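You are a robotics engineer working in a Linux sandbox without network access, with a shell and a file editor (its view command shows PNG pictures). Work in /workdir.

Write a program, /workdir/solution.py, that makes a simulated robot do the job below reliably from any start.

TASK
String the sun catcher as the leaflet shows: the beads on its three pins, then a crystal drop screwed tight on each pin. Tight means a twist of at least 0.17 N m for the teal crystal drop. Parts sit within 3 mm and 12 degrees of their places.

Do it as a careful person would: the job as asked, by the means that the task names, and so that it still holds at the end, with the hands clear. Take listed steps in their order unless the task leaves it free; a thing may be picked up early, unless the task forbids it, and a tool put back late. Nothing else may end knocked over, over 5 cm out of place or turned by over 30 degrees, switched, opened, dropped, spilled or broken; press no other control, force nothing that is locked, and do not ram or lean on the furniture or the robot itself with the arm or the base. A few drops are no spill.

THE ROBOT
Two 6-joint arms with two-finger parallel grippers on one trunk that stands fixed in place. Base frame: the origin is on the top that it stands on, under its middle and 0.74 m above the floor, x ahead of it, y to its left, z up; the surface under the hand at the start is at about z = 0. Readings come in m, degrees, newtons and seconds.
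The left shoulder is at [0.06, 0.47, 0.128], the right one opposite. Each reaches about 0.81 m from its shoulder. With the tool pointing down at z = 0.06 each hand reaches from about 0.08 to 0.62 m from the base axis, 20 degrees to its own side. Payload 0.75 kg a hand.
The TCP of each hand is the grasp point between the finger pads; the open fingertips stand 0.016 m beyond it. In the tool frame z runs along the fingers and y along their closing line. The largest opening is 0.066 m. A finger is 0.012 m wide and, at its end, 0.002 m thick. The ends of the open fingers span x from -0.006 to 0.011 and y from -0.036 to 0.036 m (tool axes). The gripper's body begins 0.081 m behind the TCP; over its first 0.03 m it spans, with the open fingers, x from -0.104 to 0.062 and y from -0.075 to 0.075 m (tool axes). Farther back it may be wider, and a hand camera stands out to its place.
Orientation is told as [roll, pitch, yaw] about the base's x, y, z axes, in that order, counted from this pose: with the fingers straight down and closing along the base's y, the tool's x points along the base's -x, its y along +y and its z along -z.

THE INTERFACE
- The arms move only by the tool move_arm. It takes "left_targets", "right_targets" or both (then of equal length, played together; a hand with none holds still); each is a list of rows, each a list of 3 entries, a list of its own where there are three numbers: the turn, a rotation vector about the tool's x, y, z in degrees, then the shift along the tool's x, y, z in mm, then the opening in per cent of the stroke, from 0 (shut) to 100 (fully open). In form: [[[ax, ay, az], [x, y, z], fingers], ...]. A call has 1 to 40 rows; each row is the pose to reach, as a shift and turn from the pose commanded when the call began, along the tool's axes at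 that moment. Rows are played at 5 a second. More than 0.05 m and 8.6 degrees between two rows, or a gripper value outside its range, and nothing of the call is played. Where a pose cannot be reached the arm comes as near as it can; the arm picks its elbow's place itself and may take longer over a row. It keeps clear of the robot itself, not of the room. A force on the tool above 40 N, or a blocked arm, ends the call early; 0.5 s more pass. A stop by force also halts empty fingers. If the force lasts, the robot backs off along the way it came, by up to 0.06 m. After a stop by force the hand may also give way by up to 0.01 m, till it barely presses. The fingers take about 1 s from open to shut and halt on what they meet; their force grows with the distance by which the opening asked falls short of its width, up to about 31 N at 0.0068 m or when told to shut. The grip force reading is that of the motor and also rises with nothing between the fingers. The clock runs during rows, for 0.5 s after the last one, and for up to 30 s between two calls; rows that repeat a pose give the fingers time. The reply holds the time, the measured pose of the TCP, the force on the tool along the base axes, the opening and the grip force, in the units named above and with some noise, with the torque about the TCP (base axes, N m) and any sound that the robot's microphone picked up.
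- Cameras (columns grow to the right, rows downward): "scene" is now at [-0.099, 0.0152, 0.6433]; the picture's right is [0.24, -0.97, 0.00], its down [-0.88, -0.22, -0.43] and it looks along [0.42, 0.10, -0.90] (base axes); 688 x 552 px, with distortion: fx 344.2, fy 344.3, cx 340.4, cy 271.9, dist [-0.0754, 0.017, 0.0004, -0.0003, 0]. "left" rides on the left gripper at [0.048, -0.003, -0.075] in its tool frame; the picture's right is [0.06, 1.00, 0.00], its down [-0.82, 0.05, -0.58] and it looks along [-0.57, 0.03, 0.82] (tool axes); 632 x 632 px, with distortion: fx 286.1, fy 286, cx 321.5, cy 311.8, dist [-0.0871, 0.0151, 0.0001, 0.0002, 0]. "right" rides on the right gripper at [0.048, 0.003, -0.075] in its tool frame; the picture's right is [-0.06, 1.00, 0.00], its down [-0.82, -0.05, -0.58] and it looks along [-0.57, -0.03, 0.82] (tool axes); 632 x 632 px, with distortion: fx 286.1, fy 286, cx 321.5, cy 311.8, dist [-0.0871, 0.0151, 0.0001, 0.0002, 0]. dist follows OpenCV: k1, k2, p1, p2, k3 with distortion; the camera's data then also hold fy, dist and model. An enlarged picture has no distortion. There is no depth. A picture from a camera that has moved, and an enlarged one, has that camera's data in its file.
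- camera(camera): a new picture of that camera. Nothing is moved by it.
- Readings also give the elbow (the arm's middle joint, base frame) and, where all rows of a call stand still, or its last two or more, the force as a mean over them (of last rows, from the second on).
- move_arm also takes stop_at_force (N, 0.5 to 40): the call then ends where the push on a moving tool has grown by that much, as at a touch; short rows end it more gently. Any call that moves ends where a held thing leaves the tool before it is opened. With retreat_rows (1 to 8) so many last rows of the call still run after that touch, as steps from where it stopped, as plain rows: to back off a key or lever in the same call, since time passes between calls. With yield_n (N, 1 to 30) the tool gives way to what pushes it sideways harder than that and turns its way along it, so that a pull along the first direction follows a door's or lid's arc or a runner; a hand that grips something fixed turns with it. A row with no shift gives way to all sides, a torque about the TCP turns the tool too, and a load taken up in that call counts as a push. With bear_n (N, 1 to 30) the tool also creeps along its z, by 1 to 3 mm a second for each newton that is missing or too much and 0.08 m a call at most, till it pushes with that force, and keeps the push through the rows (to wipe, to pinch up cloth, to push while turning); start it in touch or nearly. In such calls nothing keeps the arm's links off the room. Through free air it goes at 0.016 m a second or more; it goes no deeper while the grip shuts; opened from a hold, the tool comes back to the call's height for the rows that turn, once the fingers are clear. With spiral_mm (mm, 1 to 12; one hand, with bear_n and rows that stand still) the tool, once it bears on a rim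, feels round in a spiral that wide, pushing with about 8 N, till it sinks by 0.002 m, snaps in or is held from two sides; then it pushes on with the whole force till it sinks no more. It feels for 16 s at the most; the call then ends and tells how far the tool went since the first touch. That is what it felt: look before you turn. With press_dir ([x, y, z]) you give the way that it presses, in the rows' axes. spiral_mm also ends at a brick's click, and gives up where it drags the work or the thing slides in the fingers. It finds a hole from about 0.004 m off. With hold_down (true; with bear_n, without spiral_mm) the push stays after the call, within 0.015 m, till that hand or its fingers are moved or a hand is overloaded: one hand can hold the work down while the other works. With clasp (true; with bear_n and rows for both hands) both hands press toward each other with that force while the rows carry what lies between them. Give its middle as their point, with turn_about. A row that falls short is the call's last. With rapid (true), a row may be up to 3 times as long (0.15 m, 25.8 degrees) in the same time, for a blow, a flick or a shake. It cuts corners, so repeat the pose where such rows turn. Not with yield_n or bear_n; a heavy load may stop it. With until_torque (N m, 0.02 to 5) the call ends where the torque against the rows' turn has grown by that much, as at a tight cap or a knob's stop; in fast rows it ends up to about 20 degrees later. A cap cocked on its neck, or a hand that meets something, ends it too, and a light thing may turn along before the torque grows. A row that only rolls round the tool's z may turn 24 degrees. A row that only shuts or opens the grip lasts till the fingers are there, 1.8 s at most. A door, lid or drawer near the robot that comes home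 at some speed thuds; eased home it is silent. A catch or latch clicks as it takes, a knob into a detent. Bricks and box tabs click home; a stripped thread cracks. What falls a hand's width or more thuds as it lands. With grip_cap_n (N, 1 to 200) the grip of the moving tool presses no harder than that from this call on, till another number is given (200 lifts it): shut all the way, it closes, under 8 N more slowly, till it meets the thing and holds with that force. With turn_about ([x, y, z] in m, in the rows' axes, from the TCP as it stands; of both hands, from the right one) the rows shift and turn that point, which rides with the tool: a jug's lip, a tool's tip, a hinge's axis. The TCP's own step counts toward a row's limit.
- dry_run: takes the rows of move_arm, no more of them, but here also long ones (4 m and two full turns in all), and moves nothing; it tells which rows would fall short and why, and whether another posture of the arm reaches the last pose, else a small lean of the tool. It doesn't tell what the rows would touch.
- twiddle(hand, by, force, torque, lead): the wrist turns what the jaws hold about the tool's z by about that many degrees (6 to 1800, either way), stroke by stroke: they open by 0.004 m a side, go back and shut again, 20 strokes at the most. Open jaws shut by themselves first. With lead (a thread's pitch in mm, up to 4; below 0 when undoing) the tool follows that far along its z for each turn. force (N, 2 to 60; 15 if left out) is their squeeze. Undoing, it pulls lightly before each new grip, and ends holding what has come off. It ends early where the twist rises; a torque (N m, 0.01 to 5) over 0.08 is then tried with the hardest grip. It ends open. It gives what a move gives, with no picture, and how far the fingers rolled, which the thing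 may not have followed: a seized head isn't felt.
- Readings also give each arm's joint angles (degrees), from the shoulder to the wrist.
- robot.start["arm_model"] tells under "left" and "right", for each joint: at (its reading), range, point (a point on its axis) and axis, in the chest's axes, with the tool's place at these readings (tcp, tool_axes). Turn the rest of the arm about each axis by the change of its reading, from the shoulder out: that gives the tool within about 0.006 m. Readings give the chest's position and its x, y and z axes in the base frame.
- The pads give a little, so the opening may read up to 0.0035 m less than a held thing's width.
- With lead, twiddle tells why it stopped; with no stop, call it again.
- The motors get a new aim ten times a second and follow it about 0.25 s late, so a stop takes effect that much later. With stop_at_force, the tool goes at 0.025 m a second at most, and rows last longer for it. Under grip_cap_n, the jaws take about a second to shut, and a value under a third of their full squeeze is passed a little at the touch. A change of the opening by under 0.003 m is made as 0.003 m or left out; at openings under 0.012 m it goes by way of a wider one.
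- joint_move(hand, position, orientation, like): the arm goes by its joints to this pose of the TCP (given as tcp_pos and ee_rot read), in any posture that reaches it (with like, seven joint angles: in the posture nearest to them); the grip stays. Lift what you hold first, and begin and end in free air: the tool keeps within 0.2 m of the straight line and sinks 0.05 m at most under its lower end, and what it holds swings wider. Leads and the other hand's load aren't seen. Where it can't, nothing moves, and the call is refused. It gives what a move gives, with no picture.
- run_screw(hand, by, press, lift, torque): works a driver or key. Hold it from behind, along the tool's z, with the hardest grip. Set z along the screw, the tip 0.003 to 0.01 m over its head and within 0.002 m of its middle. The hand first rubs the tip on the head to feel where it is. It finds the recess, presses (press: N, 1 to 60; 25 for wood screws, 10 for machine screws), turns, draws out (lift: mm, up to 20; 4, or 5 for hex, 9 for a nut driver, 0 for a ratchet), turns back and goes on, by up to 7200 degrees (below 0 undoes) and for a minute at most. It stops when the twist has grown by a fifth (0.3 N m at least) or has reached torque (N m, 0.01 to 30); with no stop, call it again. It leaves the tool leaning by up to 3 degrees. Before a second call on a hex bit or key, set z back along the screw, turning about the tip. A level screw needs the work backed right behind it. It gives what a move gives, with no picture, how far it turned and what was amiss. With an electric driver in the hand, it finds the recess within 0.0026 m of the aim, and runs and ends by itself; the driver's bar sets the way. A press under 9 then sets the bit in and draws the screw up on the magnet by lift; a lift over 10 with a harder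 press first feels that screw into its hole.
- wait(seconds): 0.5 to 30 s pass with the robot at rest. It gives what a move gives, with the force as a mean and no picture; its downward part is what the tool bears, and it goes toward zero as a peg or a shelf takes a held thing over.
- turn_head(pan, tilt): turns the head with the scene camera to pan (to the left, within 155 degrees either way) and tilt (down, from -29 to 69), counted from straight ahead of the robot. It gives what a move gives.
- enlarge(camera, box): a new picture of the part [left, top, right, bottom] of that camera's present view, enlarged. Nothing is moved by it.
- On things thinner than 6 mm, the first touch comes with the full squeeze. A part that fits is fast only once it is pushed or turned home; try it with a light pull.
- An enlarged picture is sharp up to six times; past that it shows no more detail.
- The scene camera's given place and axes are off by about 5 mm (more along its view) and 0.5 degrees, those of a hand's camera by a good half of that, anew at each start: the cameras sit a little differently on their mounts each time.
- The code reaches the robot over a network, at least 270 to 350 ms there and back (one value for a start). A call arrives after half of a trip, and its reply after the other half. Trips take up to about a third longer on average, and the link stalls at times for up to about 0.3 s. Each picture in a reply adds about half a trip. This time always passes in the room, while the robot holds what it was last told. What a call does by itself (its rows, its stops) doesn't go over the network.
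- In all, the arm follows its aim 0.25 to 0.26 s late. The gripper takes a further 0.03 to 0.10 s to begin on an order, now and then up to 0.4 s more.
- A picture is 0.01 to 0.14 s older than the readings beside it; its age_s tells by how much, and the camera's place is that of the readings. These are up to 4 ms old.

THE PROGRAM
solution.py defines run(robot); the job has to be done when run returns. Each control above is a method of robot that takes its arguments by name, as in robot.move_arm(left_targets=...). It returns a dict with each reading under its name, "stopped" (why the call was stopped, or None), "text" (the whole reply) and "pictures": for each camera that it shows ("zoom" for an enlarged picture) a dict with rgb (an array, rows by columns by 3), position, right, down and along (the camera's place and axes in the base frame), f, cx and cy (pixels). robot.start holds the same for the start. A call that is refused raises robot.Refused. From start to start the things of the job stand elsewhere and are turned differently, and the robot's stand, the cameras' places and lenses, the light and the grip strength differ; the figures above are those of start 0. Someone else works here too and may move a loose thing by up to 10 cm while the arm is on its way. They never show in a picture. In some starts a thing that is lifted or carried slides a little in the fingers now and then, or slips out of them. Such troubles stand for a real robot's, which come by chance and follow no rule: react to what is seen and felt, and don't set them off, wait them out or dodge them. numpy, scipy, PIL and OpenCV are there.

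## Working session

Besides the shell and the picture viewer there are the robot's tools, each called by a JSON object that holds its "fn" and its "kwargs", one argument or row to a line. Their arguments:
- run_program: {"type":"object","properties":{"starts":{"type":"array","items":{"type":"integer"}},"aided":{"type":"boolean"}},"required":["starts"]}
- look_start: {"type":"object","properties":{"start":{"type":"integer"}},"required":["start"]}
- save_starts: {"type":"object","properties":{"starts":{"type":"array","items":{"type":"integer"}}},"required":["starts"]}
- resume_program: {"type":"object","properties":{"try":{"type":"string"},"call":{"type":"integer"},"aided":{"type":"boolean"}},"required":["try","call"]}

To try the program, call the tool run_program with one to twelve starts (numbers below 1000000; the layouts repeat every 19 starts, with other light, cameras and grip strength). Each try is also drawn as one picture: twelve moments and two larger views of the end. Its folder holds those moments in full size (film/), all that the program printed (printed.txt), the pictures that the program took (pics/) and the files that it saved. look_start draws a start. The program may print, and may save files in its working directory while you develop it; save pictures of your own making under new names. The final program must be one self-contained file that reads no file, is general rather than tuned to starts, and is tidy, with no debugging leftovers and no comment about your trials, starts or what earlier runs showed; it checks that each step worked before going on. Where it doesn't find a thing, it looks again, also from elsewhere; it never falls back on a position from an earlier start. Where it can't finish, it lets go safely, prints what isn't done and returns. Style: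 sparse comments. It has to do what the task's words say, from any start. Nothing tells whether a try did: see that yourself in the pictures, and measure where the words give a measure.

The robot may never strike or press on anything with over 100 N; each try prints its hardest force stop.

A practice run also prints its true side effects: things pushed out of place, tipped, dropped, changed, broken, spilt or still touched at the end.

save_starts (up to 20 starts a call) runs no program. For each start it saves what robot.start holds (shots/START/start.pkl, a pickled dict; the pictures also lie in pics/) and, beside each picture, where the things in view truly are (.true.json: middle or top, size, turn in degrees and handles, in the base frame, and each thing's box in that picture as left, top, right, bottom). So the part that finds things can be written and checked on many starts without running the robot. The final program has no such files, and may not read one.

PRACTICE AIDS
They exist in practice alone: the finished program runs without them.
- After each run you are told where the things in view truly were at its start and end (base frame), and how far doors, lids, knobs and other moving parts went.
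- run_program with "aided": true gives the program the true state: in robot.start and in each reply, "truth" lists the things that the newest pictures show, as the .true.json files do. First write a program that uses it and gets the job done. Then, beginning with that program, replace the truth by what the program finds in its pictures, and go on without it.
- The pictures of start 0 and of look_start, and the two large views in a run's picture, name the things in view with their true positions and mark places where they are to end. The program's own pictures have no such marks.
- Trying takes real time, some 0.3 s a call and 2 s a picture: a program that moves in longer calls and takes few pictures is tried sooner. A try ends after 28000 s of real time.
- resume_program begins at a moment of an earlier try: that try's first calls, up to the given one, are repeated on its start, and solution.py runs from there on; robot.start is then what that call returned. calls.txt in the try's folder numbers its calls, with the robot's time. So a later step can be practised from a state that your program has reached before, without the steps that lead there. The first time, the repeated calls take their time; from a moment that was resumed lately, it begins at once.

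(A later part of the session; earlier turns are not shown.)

```bash
cd /workdir; cat src/i_job.py
```

```text
# ---------------------------------------------------------------- the job

HOVER = 36.0
STEEPEST = 49 * DEG
WOUND = 155 * DEG
# A drop runs freely down its thread for at least this far, and must bear before the second.
FREE_RUN, LONGEST_RUN = 5.2 * 360 * DEG, 10 * 360 * DEG
# Twists in N m beyond the idle wrist's: first felt, tight with a margin for the reading, aimed at.
FELT, TIGHT, FIRM = 0.1, 0.19, 0.26


def grip_choices(kind, pose):
    """Tool orientations for gripping a part that lies at pose, with the opening and a cost for each."""
    leans = np.array([-46, -42, -34, -22, -10, 0, 10, 17, 24, 34, 44, 48]) * DEG
    if min(tilt_of(pose), np.pi - tilt_of(pose)) < 12 * DEG:
        yaw, lean = grid(np.arange(24) * 15 * DEG, leans)
        skew = 0 * yaw
    else:
        # Where the fingers cannot get square across a lying part, they take it askew or by its ends.
        side, skew, lean = grid([0, np.pi], np.array([0, 90, -15, 15, -30, 30, -42, 42]) * DEG, leans)
        yaw = np.arctan2(pose[1, 2], pose[0, 2]) + side + skew
    endwise = skew > 60 * DEG
    cost = np.abs(lean) / (10 * DEG) + np.where(endwise, 16, np.abs(skew) / DEG)
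    return pointing_down(yaw, lean), np.where(endwise, 2 * kind.half, kind.width) + 16, cost


def grip_poses(kind, pose, rotations):
    """Tool poses with the part's middle between the fingertips, and which of them stay off the table."""
    height, slope = kind.resting(pose[:3, :3]), rotations[:, 2, 0]
    ahead, least = (0, 7) if kind is DROP and tilt_of(pose) < 15 * DEG else (2, 10.5)
    # A leaning hand takes a low part nearer to the fingers' lower edge.
    ahead = ahead - slope * max(0, 9 - height)
    lowest = height + (rotations[:, 2] @ FINGER[:2].T).min(1) - slope * ahead
    depth = np.maximum(least, (2 - np.abs(slope) - lowest) / -rotations[:, 2, 2])
    grip = np.c_[ahead, 0 * depth, depth]
    return frame(rotations, pose[:3, 3] - (rotations @ grip[..., None])[..., 0]), depth < 14.5


def levelled(up, yaws):
    """Tool orientations that bring this direction of the tool upright."""
    return turn(np.outer(yaws, UP)) @ swing(DOWNWARD @ up, UP) @ DOWNWARD


def stops_left(arm, kind, axis):
    """How often a part must be put down again if its axis lies like this in the tool's frame."""
    if kind is not DROP:
        axis = axis * np.where(axis[..., 2:] > 0, -1, 1)
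    slant = np.arccos(np.clip(-axis[..., 2], -1, 1))
    usable = slant < 5 * DEG if kind is DROP else (slant < 26 * DEG) & (axis[..., 0] < 0.2)
    return np.where(usable & (arm.side == "left"), 0, np.where(slant < STEEPEST, 1, 2))


def sits_well(arm):
    centred = arm.kind is not DROP or length(arm.held[:2, 3]) < 2
    return centred and stops_left(arm, arm.kind, arm.held[:3, 2]) == 0


class Job(Bench):
    STOP_COST = 12

    def __init__(self, robot):
        super().__init__(robot)
        self.head_poses = cycle([(5, 60), (20, 66), (-10, 55)])
        # Whether the last bead was seen to go on its pin.
        self.threaded = False
        self.troubled = False
        # How far each drop was turned, what the wrist bore while drops ran down, the finished pins.
        self.turned, self.twists, self.tight = [0, 0, 0], [], set()

    # -- picking up and putting down

    def grasps(self, arm, thing, pose):
        """Ways to grip a part that lies at pose: the tool's poses, postures to look from, openings and costs."""
        kind, balls = KINDS[thing.name], self.room.balls(thing)
        rotations, openings, cost = grip_choices(kind, pose)
        poses, clear = grip_poses(kind, pose, rotations)
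        cost += self.rate(arm, poses, openings, balls)[1]
        looks, more = self.rate(arm, backed(poses, HOVER), openings, balls)
        cost += more / 2 + np.abs(looks[:, 5] - arm.joints[5]) / (120 * DEG) + 3 * (arm is self.right)
        cost += self.STOP_COST * stops_left(arm, kind, pose[:3, 2] @ rotations)
        for tried in thing.tried:
            cost += 6 * (np.abs(looks - tried).max(1) < 20 * DEG)
        return poses, looks, openings, np.where(clear, cost, np.inf)

    def best_grasp(self, thing):
        pose = frame(None, [*thing.place[:2], KINDS[thing.name].half]) if thing.pose is None else thing.pose
        options = []
        for arm in self.arms:
            options += [(arm, *option) for option in zip(*self.grasps(arm, thing, pose)) if option[-1] < np.inf]
            if any(option[-1] < self.STOP_COST for option in options):
                break
        for arm, pose, look, opening, _ in sorted(options, key=lambda option: option[-1])[:100]:
            self.make_room(arm)
            if arm.admits([look, arm.solve(pose, look)[0]], opening):
                log("plan", thing.name, thing.place, arm.side, _, opening, look / DEG, "t", arm.time)  #D
                return arm, pose, look, opening
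        thing.misses += 1
        raise Trouble(f"neither hand can get at a {thing.name} part")

    def pick(self, thing):
        """Takes the thing up and returns the arm that holds it."""
        kind, looker = KINDS[thing.name], None
        for looks in range(6):
            arm, pose, look, opening = self.best_grasp(thing)
            off = gap(arm.tool(look), arm.tool())
            if looker is arm and (looks > 2 or length(off[:3]) < 12 and length(off[3:]) < 25 * DEG):
                break
            if arm not in self.calibrated:
                self.calibrate(arm)
                continue
            arm.opening = opening
            thing.tried.append(look)
            self.travel(arm, look)
            if not self.inspect(arm, thing):
                thing.misses += 1
                raise Trouble(f"a {kind.name} part is not where it was seen")
            thing.tried.pop()
            looker = arm
        else:
            raise Trouble(f"no grip on a {kind.name} part suits")
        thing.tried.append(look)
        arm.opening, point = opening, carry(inverse(pose), thing.place)
        if length(off[3:]) > 25 * DEG:
            self.travel(arm, look)
        arm.go(backed(pose, 14))
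        arm.settle(backed(pose, 12), point, 1.5, 3, 3)
        arm.go(backed(pose, 3))
        arm.settle(pose, point, 1.2, 0.9, 5)
        if kind is DROP and tilt_of(thing.pose) < 15 * DEG:
            # An upright drop has to sit on the wrist's axis, so it gets a last look from close by.
            seen = self.sight_part(arm, kind, thing.pose)
            shift = 0 if seen is None else (seen - thing.pose)[:3, 3] * [1, 1, 0]
            pose, thing.pose = shifted(pose, shift), shifted(thing.pose, shift)
            arm.settle(pose, point, 0.7, 0.9, 4)
        held = inverse(arm.tool()) @ thing.pose
        log(" take", held[:3, 3], "t", arm.time)  #D
        held[1, 3] = 0
        arm.grip(0)
        self.room.things.remove(thing)
        arm.kind, arm.held, arm.rested = kind, held, arm.tool()[2, :3]
        arm.go(backed(pose, HOVER))
        self.sight_held(arm)
        return arm

    def put_down(self, arm):
        """Puts the held part on a free spot where the left hand can take it well, upright if may be."""
        kind, balls, opening = arm.kind, self.room.balls(), max(arm.width, arm.kind.width) + 16
        upright = angle(arm.held[:3, 2], -UP) < STEEPEST + 4 * DEG
        x, y = grid(np.arange(100, 420, 30.0), np.arange(-60, 360, 30.0))
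        spots = np.c_[x, y, 0 * x + 10]
        room = (length(spots[:, None] - balls[:, :3]) - balls[:, 3]).min(1)
        detour = length(spots - arm.tool()[:3, 3]) / 150 + np.maximum(length(spots - self.left.shoulder) - 450, 0) / 60
        spot_cost = np.where(room > 28, detour + np.maximum(60 - room, 0) / 10, np.inf)
        spot, yaw = grid(np.argsort(spot_cost)[:70], np.arange(12) * 30 * DEG)

        def placed(spots, yaws):
            axis = arm.held[:3, 2]
            rotations = levelled(axis if upright else unit(arm.rested - axis * (axis @ arm.rested)), yaws)
            height = kind.resting(rotations[0] @ arm.held[:3, :3])
            return frame(rotations, spots * [1, 1, 0] + height * UP - rotations @ arm.held[:3, 3])

        poses = placed(spots[spot], yaw)
        cost = spot_cost[spot] + self.rate(arm, poses, opening, balls)[1]
        hovers, more = self.rate(arm, backed(poses, HOVER), opening, balls)
        cost += more + np.abs(hovers - arm.joints).sum(1) / (200 * DEG)
        for best in np.argsort(cost)[:min(80, np.isfinite(cost).sum())]:
            thing = Thing(kind.name, spots[spot[best]], poses[best] @ arm.held)
            if self.grasps(self.left, thing, thing.pose)[-1].min() < (3 if upright else self.STOP_COST + 6.5):
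                break
        else:
            raise Trouble(f"there is no place to put the {kind.name} part")
        log("put", kind.name, upright, thing.place, cost[best], hovers[best] / DEG)  #D
        self.travel(arm, hovers[best])
        with suppress(Trouble):
            self.sight_held(arm)
        pose = placed(thing.place[None], yaw[best:best + 1])[0]
        if not arm.holds() or length(gap(pose, poses[best])[3:]) > 10 * DEG:
            raise Trouble(f"the {kind.name} part has shifted in the fingers")
        arm.go(backed(pose, 6))
        arm.settle(shifted(pose, 4 * UP), arm.held[:3, 3], 3, 1.5, 3)
        arm.go(shifted(pose, -1.5 * UP), 2, free=False)
        thing.pose = arm.tool() @ arm.held
        thing.place = thing.pose[:3, 3]
        log(" down", thing.place, arm.tool()[:3, 3] - pose[:3, 3], tilt_of(thing.pose) / DEG, arm.force)  #D
        # Barely open at first, so that a part that would roll comes to rest between the fingers.
        self.let_go(arm, arm.width + 5)
        self.room.things.append(thing)
        arm.grip(opening)
        arm.go(backed(pose, HOVER))
        return thing

    def let_go(self, arm, opening):
        arm.kind = arm.held = None
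        arm.grip(opening)

    def choose(self, kind):
        if not self.room.loose(kind):
            self.search(kind)
        things = self.room.loose(kind) or self.room.loose(kind, near=False)
        if not things:
            raise Trouble(f"no {kind.name} part is in sight")
        middle = (self.room.stand[:3, 3] + self.left.shoulder) / 2
        return min(things, key=lambda thing: length(thing.place - middle) + 100 * (thing.misses + len(thing.tried)))

    def fetch(self, kind):
        """Gets a part into the left hand in a grip that suits the pins."""
        thing = self.choose(kind)
        for _ in range(5):
            arm = self.pick(thing)
            if sits_well(arm):
                return
            tried, thing = thing.tried, self.put_down(arm)
            thing.tried = tried
        raise Trouble(f"the {kind.name} part does not come to sit well in the hand")

    # -- at the pins

    def mouth(self):
        """The held part's lower opening, in the tool's frame."""
        return carry(self.left.held, -self.left.kind.half * UP)

    def over(self, tip, yaws, height):
        rotations = levelled(self.left.held[:3, 2], np.atleast_1d(yaws))
        poses = frame(rotations, tip + height * UP - rotations @ self.mouth())
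        return poses if np.ndim(yaws) else poses[0]

    def approach(self, pin):
        """Carries the part over the pin, turned so that the camera sees the stand, and returns that yaw."""
        arm, tip = self.left, carry(self.room.stand, TIPS[pin])
        yaws, balls = np.arange(-18, 18) * 10 * DEG, self.room.balls(pin=pin)
        joints, cost = self.rate(arm, self.over(tip, yaws, 18), arm.width, balls)
        cost += self.rate(arm, self.over(tip, yaws, -22), arm.kind.width + 12, balls)[1]
        cost += np.abs(yaws - (55 if pin == 1 else -55) * DEG) / (30 * DEG)
        log("approach", pin, yaws[cost.argmin()] / DEG, cost.min(), "t", arm.time)  #D
        if cost.min() == np.inf:
            raise Trouble("the pin is out of reach")
        self.travel(arm, joints[cost.argmin()])
        return yaws[cost.argmin()]

    def line_up(self, pin, yaw):
        """Brings the part's opening just over the pin's tip, and returns where that tip is."""
        arm = self.left
        self.sight_held(arm)
        for height, rise in ((16, 2), (28, 3), (40, 8)):
            arm.settle(self.over(carry(self.room.stand, TIPS[pin]), yaw, height), self.mouth(), 2, 3, 2)
            stand = self.sight_stand(arm, 2, 0.5 * DEG, rise)
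            if stand is not None:
                break
        else:
            raise Trouble("the stand is not made out")
        tip = carry(stand, TIPS[pin])
        log(" tip", tip, tip - carry(self.room.stand, TIPS[pin]))  #D
        arm.go(self.over(tip, yaw, 5))
        self.sight_held(arm)
        outward = (tip - arm.shoulder) * [1, 1, 0]
        drift = 4 * (tip - arm.shoulder)[2] * outward / length(outward) ** 2
        arm.settle(self.over(tip - drift, yaw, 3.2), self.mouth(), 0.45, 1.5)
        log(" settled", carry(arm.tool(), self.mouth()) - tip, "t", arm.time, arm.force)  #D
        return tip

    def off_tip(self, tip):
        """How far the part's opening is beside the pin, and how far over its tip."""
        off = carry(self.left.tool(), self.mouth()) - tip
        log(" off", off, self.left.force)  #D
        return length(off[:2]), off[2]

    def enter(self, pin, yaw):
        """Lowers the held part onto the pin's tip, and returns where that tip is."""
        arm = self.left
        push, least = (6, 2.2) if arm.kind is DROP else (7, 3.5)
        for _ in range(4):
            tip = self.line_up(pin, yaw)
            if arm.kind is DROP and not sits_well(arm):
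                raise Trouble("the drop has shifted in the fingers")
            arm.dip(self.off_tip(tip)[1] + push)
            self.sight_held(arm)
            beside, above = self.off_tip(tip)
            if beside < 3 and above < -least:
                return tip
            arm.lift(16 - above)
        raise Trouble(f"the {arm.kind.name} part does not go on its pin")

    def set_on(self, pin, kind):
        """Fetches a part and sets it on the pin. Returns the tool's pose at the tip, None if the part slipped there."""
        self.fetch(kind)
        yaw = self.approach(pin)
        try:
            at_tip = self.over(self.enter(pin, yaw), yaw, 0)
        except Trouble:
            if self.left.holds():
                self.withdraw(pin)
                raise
            at_tip = None
        self.room.strung[pin].append(kind)
        return at_tip

    def withdraw(self, pin):
        """Lifts the hand straight up from the pin."""
        arm = self.left
        rise = TIPS[pin, 2] + (62 if DROP in self.room.strung[pin] else 38) - arm.tool()[2, 3]
        if rise > 0:
            arm.lift(rise)

    def release(self, pin):
        self.let_go(self.left, self.room.strung[pin][-1].width + 12)
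        self.withdraw(pin)

    def look_round(self, pin):
        """Looks for the top part on the pin from other sides; its pose or None."""
        seat = self.room.top(pin)[:3, 3]
        for yaw in np.array([0, 180, -90]) * DEG:
            rotations = pointing_down(yaw, np.array([20, 10, 0]) * DEG)
            poses = frame(rotations, seat - rotations[:, :, 2] * (TIPS[pin, 2] + 65 - seat[2]))
            joints, cost = self.rate(self.left, poses, self.left.opening, self.room.balls())
            if cost.min() < np.inf:
                self.travel(self.left, joints[cost.argmin()])
                pose = self.sight_top(pin)
                if pose is not None:
                    return pose
        return None

    def strayed(self, kind):
        """Whether more such parts lie on the table than are still needed."""
        self.survey()
        needed = sum(whole.count(kind) - strung.count(kind) for whole, strung in zip(STRINGS, self.room.strung))
        return len(self.room.loose(kind)) > needed

    def string(self, pin, count):
        """Makes sure that the pin holds the first count beads of its string."""
        strung, kind = self.room.strung[pin], STRINGS[pin][count - 1]
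        if len(strung) < count:
            at_tip = self.set_on(pin, kind)
            self.threaded = at_tip is not None
            try:
                if self.threaded:
                    room = TIPS[pin, 2] - self.room.top(pin)[2, 3] + kind.half - 3
                    self.left.go(shifted(at_tip, -min(22 if pin else 50, room) * UP), 6, free=False)
            finally:
                self.release(pin)
            if self.sight_top(pin) is not None:
                return
        if self.look_round(pin) is None and (not self.threaded or self.strayed(kind)):
            strung.pop()
            raise Trouble(f"the {kind.name} bead is not on its pin")

    # -- the drops

    def grip_drop(self, expected):
        """Centres the open fingers on the drop that sits on the pin, and shuts them."""
        arm, drop = self.left, self.sight_part(self.left, DROP, expected)
        if drop is None:
            raise Trouble("the drop is not made out on its pin")
        rotation = arm.tool()[:3, :3]
        arm.settle(frame(swing(rotation[:, 2], -UP) @ rotation, drop[:3, 3] + 7 * UP), 7 * UP, 0.6, 1.2)
        arm.kind, arm.held = DROP, inverse(arm.tool()) @ drop
        arm.grip(0)

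    def regrip(self):
        arm = self.left
        drop = frame(None, carry(arm.tool(), arm.held[:3, 3]))
        self.let_go(arm, DROP.width + 12)
        arm.roll(arm.joints[5] - WOUND)
        self.grip_drop(drop)

    def return_to_drop(self, pin):
        arm = self.left
        self.let_go(arm, DROP.width + 12)
        drop = self.look_round(pin)
        if drop is None:
            self.room.strung[pin].pop()
            self.turned[pin] = 0
            raise Trouble("the drop is not on its pin")
        poses = frame(pointing_down(np.arange(12) * 30 * DEG), drop[:3, 3] + 7 * UP)
        joints, cost = self.rate(arm, shifted(poses, 45 * UP), arm.opening, self.room.balls(pin=pin))
        best = (cost - joints[:, 5]).argmin()
        if cost[best] == np.inf:
            raise Trouble("the drop is out of reach")
        self.travel(arm, joints[best])
        arm.settle(shifted(poses[best], 45 * UP), 7 * UP, 1.5, 3, 3)
        arm.go(poses[best])
        return drop

    def run_down(self, pin):
        """Turns the drop down its thread, stroke by stroke, until the wrist feels it bear."""
        arm, step = self.left, 22 * DEG
        while self.turned[pin] < LONGEST_RUN:
            if arm.joints[5] < step - WOUND:
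                self.regrip()
            by = np.clip(FREE_RUN - self.turned[pin], step, arm.joints[5] + WOUND)
            self.turned[pin] += by
            try:
                self.twists.append(arm.roll(by, until_torque=FIRM) if by > 2 * step else arm.roll(by))
            except Trouble:
                log(" roll stop", arm.text[-200:])  #D
                return
            print("%.0f:%.2f" % (self.turned[pin] / DEG, self.twists[-1]), end=" ")  #D
            if self.twists[-1] > np.median(self.twists) + FELT:
                return
        raise Trouble("the drop does not come to bear")

    def tighten(self):
        """Twists the drop in short bites until it is firm, or proves loose. Returns the twist reached."""
        idle, reached = np.median(self.twists or 0), 0
        for _ in range(4):
            self.regrip()
            twists = [0, 0]
            for _ in range(7):
                twists.append(self.left.roll(5 * DEG) - idle)
                print("%.2f" % twists[-1], end=" ")  #D
                reached = max(reached, np.mean(twists[-3:]))
                if reached > FIRM:
                    return reached
            if reached < FELT:
                break
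        return reached

    def screw(self, pin):
        """Makes sure that the pin has its drop, and that this is tight."""
        if pin in self.tight:
            return
        if DROP in self.room.strung[pin]:
            drop = self.return_to_drop(pin)
        else:
            drop = None if self.set_on(pin, DROP) is not None else self.room.top(pin)
        try:
            if drop is not None:
                self.let_go(self.left, DROP.width + 12)
                self.grip_drop(drop)
            twist = 0
            while twist < FELT:
                self.run_down(pin)
                twist = self.tighten()
            log("\nTWIST pin", pin, twist, "idle", np.median(self.twists), "t", self.left.time)  #D
            self.let_go(self.left, DROP.width + 12); self.sight_top(pin)  #D
            if twist < TIGHT:
                raise Trouble(f"the drop took a twist of only {twist:.2f} N m")
            print(f"The {PIN_NAMES[pin]} drop took a twist of {twist:.2f} N m.")
            self.tight.add(pin)
        finally:
            self.release(pin)
        self.survey()

    # -- the whole

    def prepare(self):
        pan, tilt = next(self.head_poses)
        self.robot.turn_head(pan=pan, tilt=tilt)
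        self.survey()
        self.calibrate(self.left)
        self.room.things = []
        self.survey()

    def empty_hands(self):
        for arm in self.arms:
            if arm.holds():
                self.put_down(arm)
            elif arm.kind or arm.width < arm.opening - 3:
                self.let_go(arm, 36)

    def persist(self, step, *arguments):
        """Does a step and tells whether it worked; after any trouble it empties the hands, looks and tries anew."""
        for _ in range(8):
            try:
                if self.troubled and self.calibrated:
                    self.empty_hands()
                    self.survey()
                step(*arguments)
                self.troubled = False
                return True
            except Exception as trouble:
                self.troubled = True
                print(f"Trouble: {trouble}.")
                trace(trouble)  #D
        return False

    def stand_back(self):
        for action in (self.empty_hands, partial(self.park, self.left), partial(self.park, self.right)):
            try:
                action()
            except Exception as trouble:
                print(f"Trouble: {trouble}.")
                trace(trouble)  #D

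    def undone(self):
        lines = []
        for pin, name in enumerate(PIN_NAMES):
            missing = [kind.name + " bead" for kind in STRINGS[pin][len(self.room.strung[pin]):]]
            missing += [] if pin in self.tight else ["tight drop"]
            if missing:
                lines.append(f"Not done: the {name} pin lacks its {', '.join(missing)}.")
        return lines


def run(robot):
    job = Job(robot)
    beads = [(pin, n + 1) for pin, string in enumerate(STRINGS) for n in range(len(string))]
    if job.persist(job.prepare) and all(job.persist(job.string, pin, count) for pin, count in beads):
        # The middle drop goes on last: it would be in the way of the hand turning over a side pin.
        for pin in (1, 2, 0):
            job.persist(job.screw, pin)
    job.stand_back()
    print("\n".join(job.undone()) or "The sun catcher is strung and its drops are tight.")
```

```bash
cd /workdir; ls runs | tail -5; ls runs/027* | head -30; cat dev/p.sh; cat src/e_plan.py; cat src/h_job.py
```

```text
027_start1908
027_start1910
027_start1912
027_start1914
027_start1915
runs/027_start1900:
calls.txt
film
film.png
pics
printed.txt
solution.py

runs/027_start1901:
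calls.txt
film
film.png
pics
printed.txt
solution.py

runs/027_start1902:
calls.txt
film
film.png
pics
printed.txt
solution.py

runs/027_start1904:
calls.txt
film
film.png
pics
printed.txt
#!/bin/bash
# p.sh START [from [to]] : printed output of the latest try of that start
d=$(ls -d /workdir/runs/*_start$1 | tail -1); grep -v '^\s*$' $d/printed.txt | cut -c1-${W:-230} | sed -n "${2:-1},${3:-\$}p"


# ---------------------------------------------------------------- finding things on the table

# Name: hue (degrees), the hue's leeway, least saturation, greatest saturation, lightness range.
COLOURS = {"red": (8, 24, 0.4, 9, -2, 0.3), "orange": (-58, 16, 0.62, 9, -1.2, 0.3),
           "gold": (-77, 13, 0.22, 0.95, -1.2, 0.6), "green": (-153, 16, 0.55, 9, -2, 0.2),
           "teal": (172, 16, 0.18, 0.8, -0.5, 0.5), "blue": (120, 16, 0.4, 9, -2, 0.3),
           "purple": (72, 25, 0.35, 9, -2, 0.3), "white": (0, 180, 0, 0.12, 0.11, 2),
           "black": (0, 180, 0, 0.25, -4, -0.7), "plate": (-163, 35, 0.11, 0.55, -1.6, -0.14)}


class Flat:
    """A picture laid flat on the table, with colours relative to the bare top."""

    CELL, CORNER, SHAPE, HEIGHT = 1.25, np.array([-90.0, -700.0]), (620, 1080), 8.0

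    def __init__(self, view, camera):
        self.eye = camera[:3, 3]
        seen = carry(inverse(camera), self.place(np.stack(np.indices(self.SHAPE), -1)))
        pixels = view.project(seen)
        self.shown = view.shows(pixels) & (seen[..., 2] > 0.5 * length(seen))
        rgb = cv2.GaussianBlur(sample(view.rgb, pixels), (0, 0), 0.8)
        grey = self.shown & (rgb.min(2) > 75) & (rgb.min(2) > 0.7 * rgb.max(2))
        usual = np.median(rgb[grey], axis=0) if grey.any() else np.full(3, 150)
        top = cv2.medianBlur(np.where(grey[..., None], rgb, usual).astype(np.uint8), 61)
        self.brightness = np.log(rgb.mean(2, dtype=np.float32) + 8)
        self.edginess = cv2.dilate(np.hypot(*np.gradient(self.brightness)) / self.CELL, np.ones((4, 4)))
        logs = np.log((rgb + np.float32(8)) / (top + np.float32(8)))
        self.light = logs.mean(2)
        self.colour = (logs[..., 0] - logs[..., 1]) + 1j * (logs[..., 2] - logs[..., 1])

    def place(self, cells):
        flat = self.CORNER + self.CELL * np.asarray(cells)
        return np.concatenate([flat, np.full_like(flat[..., :1], self.HEIGHT)], -1)

    def covered(self, place, screens, margin=0):
        return any(screen.hides(self.eye, place[None], margin)[0] for screen in screens)

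    def patches(self, name, closing=4):
        hue, leeway, pale, rich, dark, bright = COLOURS[name]
        strength = np.abs(self.colour)
        mask = (self.shown & (strength >= pale) & (strength < rich) & (self.light > dark) & (self.light < bright)
                & ((self.colour * np.exp(-1j * hue * DEG)).real >= strength * np.cos(leeway * DEG)))
        mask = cv2.morphologyEx(mask.astype(np.uint8), cv2.MORPH_OPEN, np.ones((closing // 4,) * 2))
        mask = cv2.morphologyEx(mask, cv2.MORPH_CLOSE, np.ones((closing, closing)))
        for outline in cv2.findContours(mask, cv2.RETR_EXTERNAL, cv2.CHAIN_APPROX_SIMPLE)[0]:
            hull = cv2.convexHull(outline)[:, 0, ::-1]
            yield np.ascontiguousarray(hull), cv2.contourArea(outline) * self.CELL ** 2

    def edged(self, hull):
        """Whether a patch has an edge all round, which a patch of sunlight lacks."""
        rim = cv2.polylines(np.zeros(self.SHAPE, np.uint8), [hull[:, ::-1].copy()], True, 1)
        return np.percentile(self.edginess[rim > 0], 15) > 0.025

    def spots(self, screens):
        """The small things in view as (colour, place), leaving out what the screens cover."""
        found = []
        for name in ("teal", "red", "orange", "green", "blue", "purple", "gold", "white", "black"):
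            for hull, area in self.patches(name):
                if area < 35:
                    continue
                moments = cv2.moments(hull)
                place = self.place([moments["m10"] / moments["m00"], moments["m01"] / moments["m00"]])
                stretch = length(self.eye - place) / self.eye[2]
                narrow, wide = np.sort(cv2.minAreaRect(hull)[1]) * self.CELL
                if not (moments["m00"] * self.CELL ** 2 > 75 * stretch and 8 < narrow < 32 and wide < 38 * stretch):
                    continue
                # A gold patch beside a drop is its collar.
                apart = {"teal": 27} if name == "gold" else {}
                if any(length(place - other) < apart.get(kind, 14) for kind, other in found):
                    continue
                if not self.covered(place, screens) and (name != "white" or self.edged(hull)):
                    found.append((name, place))
        return found

    def jars(self, screens):
        """Where coloured things stand that are too broad to be parts."""
        mask = (self.shown & (np.abs(self.colour) > 0.22) & (self.light > -1)).astype(np.uint8)
        mask = cv2.morphologyEx(mask, cv2.MORPH_CLOSE, np.ones((9, 9)))
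        mask = cv2.morphologyEx(mask, cv2.MORPH_OPEN, cv2.getStructuringElement(cv2.MORPH_ELLIPSE, (23, 23)))
        found = []
        for outline in cv2.findContours(mask, cv2.RETR_EXTERNAL, cv2.CHAIN_APPROX_NONE)[0]:
            places = self.place(outline[:, 0, ::-1])
            front = places[length(places - self.eye).argmin()]
            if cv2.contourArea(outline) < 6000 and not self.covered(places.mean(0), screens):
                found.append(front + 35 * unit((front - self.eye) * [1, 1, 0]))
        return found

    def plates(self):
        """Poses of the dark green slabs that could be the stand's plate, the nearest to the eye first."""
        found = []
        for hull, area in self.patches("plate", 13):
            centre, size, spin = cv2.minAreaRect(hull)
            narrow, wide = np.sort(size) * self.CELL
            if area > 2500 and 130 < wide < 210 and 50 < narrow < 115:
                yaw = (spin + (90 if size[0] > size[1] else 0) + 90) % 180 - 90
                found.append(frame(turn(UP * yaw * DEG), self.place(centre) * [1, 1, 0]))
        return sorted(found, key=lambda pose: length(pose[:3, 3] - self.eye))

    def sheets(self, beyond):
        """The two ends of the foot of each standing leaflet: a long, straight step from top to paper."""
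        feet = []
        cells = np.stack(np.indices((self.SHAPE[0] // 2, self.SHAPE[1] // 2)), -1) * 2.0
        evidence = []
        for slope in np.linspace(-0.36, 0.36, 49):
            sheared = cells + slope * (cells[..., 1:] - self.SHAPE[1] / 2) * [1, 0]
            bright = sample(self.brightness, sheared[..., ::-1])
            shown = sample(self.shown.astype(np.float32), sheared[..., ::-1]) > 0.9
            paper, top = np.roll(bright, -1, 0), np.maximum(np.roll(bright, 1, 0), np.roll(bright, 5, 0))
            good = shown & (self.place(sheared)[..., 0] > beyond) & (sheared[..., 0] < self.SHAPE[0] - 4)
            good &= np.minimum(paper, top) > np.median(bright[shown]) - 0.7
            evidence.append((sheared, np.where(good, np.clip(3 * (paper - top) - 0.17, -0.17, 0.1), -0.05)))
        for _ in range(2):
            best = (4.0, None)
            for sheared, step in evidence:
                total = np.cumsum(step, 1)
                gain = total - np.minimum.accumulate(total, 1)
                row, last = np.unravel_index(gain.argmax(), gain.shape)
                if gain[row, last] > best[0]:
                    best = gain[row, last], sheared[row, [total[row, :last].argmin(), last]]
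            if best[1] is None:
                break
            ends = self.place(best[1])
            feet.append(ends + (ends - self.eye) * self.HEIGHT / (self.eye[2] - self.HEIGHT))
            for _, step in evidence:
                step[:, max(int(best[1][0, 1] / 2) - 10, 0):int(best[1][1, 1] / 2) + 10] = -1
        return feet


# ---------------------------------------------------------------- getting about and looking

def grid(*axes):
    return [axis.ravel() for axis in np.meshgrid(*axes)]


def tilt_of(pose):
    return angle(pose[:3, 2], UP)


class Bench:
    """Both arms at the table: moves them clear of things and keeps the map of it."""

    def __init__(self, robot):
        self.robot, self.room = robot, Room()
        self.left, self.right = self.arms = Arm(robot, "left"), Arm(robot, "right")
        self.calibration = Calibration(self.arms, self.room)
        self.head_lens = View(robot.start["pictures"]["scene"])
        self.parked, self.calibrated, self.searches = set(), set(), 0

    def follow(self, arm, goal):
        for path in find_ways(arm, goal, self.room.balls()):
            if arm.reaches(path, arm.opening):
                return arm.play(path)
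        raise Trouble(f"the {arm.side} arm has no clear way")

    def park(self, arm):
        if arm not in self.parked:
            self.follow(arm, arm.solve(frame(DOWNWARD, [250, 480 * arm.sign, 230]))[0])
            self.parked.add(arm)

    def make_room(self, arm):
        self.park(self.right if arm is self.left else self.left)

    def travel(self, arm, goal):
        self.make_room(arm)
        self.parked.discard(arm)
        self.follow(arm, goal)

    def rate(self, arm, poses, opening, balls, load=None):
        """Joint angles for the poses, and a cost that is infinite where one is out of reach or not clear."""
        joints, found = arm.solve(poses)
        cost, opening = np.full(len(poses), np.inf), np.broadcast_to(opening, len(poses))
        for some in np.array_split(np.flatnonzero(found), found.sum() // 200 + 1):
            if len(some):
                spare = clearance(arm, joints[some], opening[some, None], balls, load)
                cost[some] = np.where(spare > 0, (np.maximum(12 - spare, 0) / 6) ** 2, np.inf)
        folded, stretched = joints[:, 2] + joints[:, 4] / 3 - 160 * DEG, 36 * DEG - joints[:, 2]
        wound = np.abs(joints[:, 5]) - 150 * DEG
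        return joints, cost + np.maximum([folded, stretched, wound / 5], 0).sum(0) / (2 * DEG)

    def survey(self):
        """Maps the table from the head's camera."""
        for arm in self.arms:
            self.park(arm)
        view = take_picture(self.robot, "scene", self.head_lens)
        if not self.find_stand(view) and self.room.stand is None:
            raise Trouble("the stand is not in sight")
        flat = Flat(view, self.calibration.head_camera(view.told))
        self.room.feet = flat.sheets(self.room.stand[0, 3] + 50)
        screens = self.room.screens()
        self.room.jars = flat.jars(screens)
        hidden = [thing for thing in self.room.things if not thing.misses and flat.covered(thing.place, screens, 6)]
        seen = self.room.recognise(flat.spots(screens))
        self.room.things = seen + [thing for thing in hidden if thing not in seen]
        log("map", self.room.stand[:2, 3], " ".join(f"{t.name}:{t.place[0]:.0f},{t.place[1]:.0f}" for t in self.room.things))  #D

    def find_stand(self, overview):
        camera = self.calibration.head_camera(overview.told)
        for place in Flat(overview, camera).plates() + ([] if self.room.stand is None else [self.room.stand]):
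            guess = inverse(camera) @ place
            view = take_picture(self.robot, "scene", self.head_lens, carry(guess, 60 * UP), 110)
            guess = inverse(self.calibration.head_camera(view.told)) @ place
            fit = fit_stand(view, self.room, guess, 10, 1.5 * DEG, level=bool(self.calibrated))
            show("head", view, fit, STAND, guess)  #D
            if fit:
                self.calibration.note_head(view, fit)
                return True
        return False

    def spots_near(self, arm, place, radius):
        """The things that the hand's camera shows on the table round a place."""
        view = arm.look()
        hand = [Solid(carry(arm.tool(), finger.points)) for finger in fingers(arm.width)]
        spots = Flat(view, arm.camera(view.joints)).spots(self.room.screens() + hand)
        return [spot for spot in spots if length(spot[1] - place) < radius]

    def search(self, kind):
        """Looks over the table with the hands' cameras, from other sides each time, until such a part is seen."""
        self.searches += 1
        yaw, lean = grid(np.arange(12) * 30 * DEG, np.array([-20, 0]) * DEG)
        rotations = pointing_down(yaw, lean)
        offsets = [(100, 100), (-100, 120), (60, 320), (100, -130), (-110, -120), (40, -300)]
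        for offset in np.roll(offsets, 1 - self.searches, axis=0):
            arm, target = self.left if offset[1] > 0 else self.right, self.room.stand[:3, 3] + [*offset, 0]
            poses = frame(rotations, target - rotations @ carry(arm.mount(), 310 * UP))
            joints, cost = self.rate(arm, poses, arm.opening, self.room.balls() + [0, 0, 0, 15])
            cost += np.cos(yaw + 2.1 * self.searches) + lean
            if cost.min() == np.inf:
                continue
            self.calibrate(arm)
            try:
                self.travel(arm, joints[cost.argmin()])
            except Trouble:
                continue
            self.room.add(self.spots_near(arm, target, 210))
            log("search", offset, [(t.place[:2], t.misses) for t in self.room.loose(kind)])  #D
            if self.room.loose(kind):
                return

    def sight_stand(self, arm, shift, tilt, rise=np.inf):
        """The stand's pose as the arm sees it now, or None; the look also goes into the calibration."""
        view = arm.look(carry(inverse(arm.camera(arm.joints)) @ self.room.stand, 70 * UP), 90 + 2 * shift)
        guess, covers = inverse(arm.camera(view.joints)) @ self.room.stand, finger_covers(arm)
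        if arm.kind:
            covers += [(solid, inverse(arm.mount()) @ arm.held, 1) for solid in arm.kind.solids]
        fit = fit_stand(view, self.room, guess, shift, tilt, covers)
        show("stand", view, fit, STAND, guess)  #D
        if not fit or abs(gap(fit.pose, guess)[:3] @ guess[:3, 2]) > rise:
            return None
        self.calibration.stands[arm].append(self.calibration.sighting(view.joints, fit.pose, fit.doubt()))
        self.calibration.update()
        camera, leeway = arm.camera(view.joints), np.diag(np.repeat([0.9, 0.3 * DEG], 3) ** 2)
        expected = inverse(camera) @ self.room.stand
        return camera @ nudged(expected, leeway @ np.linalg.solve(leeway + fit.doubt(), gap(fit.pose, expected)))

    def glimpse_stand(self, arm):
        """A rough first calibration from the outline of the stand's plate."""
        view = arm.look()
        camera = arm.camera(view.joints)
        plates = [pose for pose in Flat(view, camera).plates() if length((pose - self.room.stand)[:3, 3]) < 110]
        if plates:
            pose = inverse(camera) @ plates[0]
            doubt = block_diag(spread(40, 4, pose[:3, 3]), spread(1.5 * DEG, 20 * DEG, pose[:3, 2]))
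            self.calibration.stands[arm] = [self.calibration.sighting(view.joints, pose, doubt)]
            self.calibration.update()
        return bool(plates)

    def calibrate(self, arm):
        """Looks at the fingertips, and at the stand from postures as unlike as may be."""
        if arm in self.calibrated:
            return
        yaw, lean, cant, away = grid(np.arange(12) * 30 * DEG, np.array([-20, 0, 25]) * DEG,
                                     np.array([-25, 0, 25]) * DEG, [185, 260])
        rotations = pointing_down(yaw, lean, cant)
        poses = frame(rotations, carry(self.room.stand, 50 * UP) - rotations[:, :, 2] * away[:, None])
        joints, cost = self.rate(arm, poses, arm.opening, self.room.balls() + [0, 0, 0, 12])
        plainness = away / 100 + np.abs(lean) + np.abs(cant) + np.abs(joints[:, 5]) / 5
        joints = joints[cost < 1][np.argsort(plainness[cost < 1])]
        visited, seen = [], 0
        while seen < (6 if arm is self.left else 4) and len(visited) < min(12, len(joints)):
            apart = [length((joints - other) * [1, 1, 1, 1, 1, 0.4]) for other in visited]
            visited.append(joints[np.min(apart, axis=0).argmax() if apart else 0])
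            try:
                self.travel(arm, visited[-1])
            except Trouble:
                continue
            if self.calibration.seats[arm] is None:
                self.calibration.seats[arm] = fit_fingers(arm.look(carry(inverse(arm.mount()), FINGERTIP), 42), arm)
            if seen or self.glimpse_stand(arm):
                seen += self.sight_stand(arm, *((6, 2 * DEG) if seen < 3 else (3, 0.8 * DEG))) is not None
                if seen == 1:
                    del self.calibration.stands[arm][:-1]
        log("cal", arm.side, seen, len(visited), arm.errors[:10] / DEG, arm.errors[10:13], arm.errors[13:] / DEG, self.room.stand[:2, 3], "t", arm.time)  #D
        if seen < 3 or self.calibration.seats[arm] is None:
            raise Trouble(f"the {arm.side} hand's camera does not make out the stand")
        self.calibrated.add(arm)

    def inspect(self, arm, thing):
        """Finds a thing again under the hand and measures how it lies. False if it is not there."""
        kind, spots = KINDS[thing.name], self.spots_near(arm, thing.place, 70)
        camera = arm.camera(arm.joints)
        alike = sorted((place for name, place in spots if name == thing.name), key=lambda p: length(p - thing.place))
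        place = alike[0] if alike and length(alike[0] - thing.place) < 25 else thing.place
        sight = unit(place - camera[:3, 3])
        self.room.add([(name, at) for name, at in spots
                       if length(np.cross(at - place, sight)) > kind.bulk + 8 and not self.room.taken(name, at)])
        view = arm.look(carry(inverse(camera), place), kind.bulk + 7)

        def fitted(rotations, tilt):
            heights = np.array([kind.resting(rotation) for rotation in rotations])
            centres = place + np.outer(heights - place[2], camera[:3, 3] - place) / (camera[2, 3] - place[2])
            return fit_part(view, kind, inverse(camera) @ frame(rotations, centres), 7, tilt, finger_covers(arm))

        fit = fitted(np.array(spun(kind, np.eye(4) if thing.pose is None else thing.pose))[:, :3, :3], 3 * DEG)
        if not convincing(fit, kind) or kind is DROP and thing.pose is None:
            fit = better(fit, fitted(tumbled(kind), 12 * DEG))
        show(kind.name, view, fit, kind.solids, inverse(camera) @ frame(None, place))  #D
        pose = camera @ fit.pose
        height = kind.resting(pose[:3, :3])
        stranger = not self.room.is_near(thing) and fit.rim_share < 0.5
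        if fit.share < 0.55 or abs(pose[2, 3] - height) > 9 or stranger:
            return False
        self.calibration.heights[arm].append((view.joints, fit.pose, height))
        self.calibration.update()
        thing.pose = arm.camera(view.joints) @ fit.pose
        thing.place = thing.pose[:3, 3]
        log(" at", thing.place, "dz", pose[2, 3] - height, "tilt", tilt_of(thing.pose) / DEG)  #D
        return True

    def sight_held(self, arm):
        """Measures anew how the part sits in the fingers."""
        kind, guess = arm.kind, inverse(arm.mount()) @ arm.held
        if not arm.holds():
            raise Trouble(f"the {kind.name} part is not in the hand")
        view = arm.look(guess[:3, 3], kind.bulk + 5)
        fit = fit_part(view, kind, spun(kind, guess), 4, 6 * DEG, finger_covers(arm))
        if not convincing(fit, kind):
            turns = np.vstack([np.outer(np.arange(-6, 7), [0, 1, 0]), np.outer([-3, -2, -1, 1, 2, 3], arm.rested)])
            rolled = frame(turn(turns * 12 * DEG) @ arm.held[:3, :3], arm.held[:3, 3])
            fit = better(fit, fit_part(view, kind, inverse(arm.mount()) @ rolled, 8, 10 * DEG, finger_covers(arm)))
        show(kind.name, view, fit, kind.solids, guess)  #D
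        if fit.share < 0.45:
            raise Trouble(f"the {kind.name} part is not made out in the hand")
        arm.held = arm.mount() @ fit.pose
        if kind is not DROP and arm.held[2, 2] > 0:
            arm.held = arm.held @ frame(DOWNWARD)
        log(" held", arm.held[:3, 3], np.degrees(arm.held[:2, 2]), "width", arm.width)  #D

    def sight_top(self, pin):
        return self.sight_part(self.left, self.room.strung[pin][-1], self.room.top(pin))

    def sight_part(self, arm, kind, expected):
        """The pose of a part, or None if it is not seen about where it is expected."""
        view = arm.look(carry(inverse(arm.camera(arm.joints)), expected[:3, 3]), kind.bulk + 5)
        guess = inverse(arm.camera(view.joints)) @ expected
        fit = fit_part(view, kind, spun(kind, guess), 4, 4 * DEG, finger_covers(arm))
        show("top " + kind.name, view, fit, kind.solids, guess)  #D
        off, ray = gap(fit.pose, guess)[:3], unit(guess[:3, 3])
        log(" top", (arm.camera(view.joints) @ fit.pose)[:3, 3] - expected[:3, 3], np.degrees(turn_of((arm.camera(view.joints) @ fit.pose)[:3, :3])[2]) % 45)  #D
        if fit.share > 0.5 and length(np.cross(off, ray)) < (7 if kind is DROP else 2.5) and abs(off @ ray) < 7:
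            return arm.camera(view.joints) @ fit.pose
        return None
```

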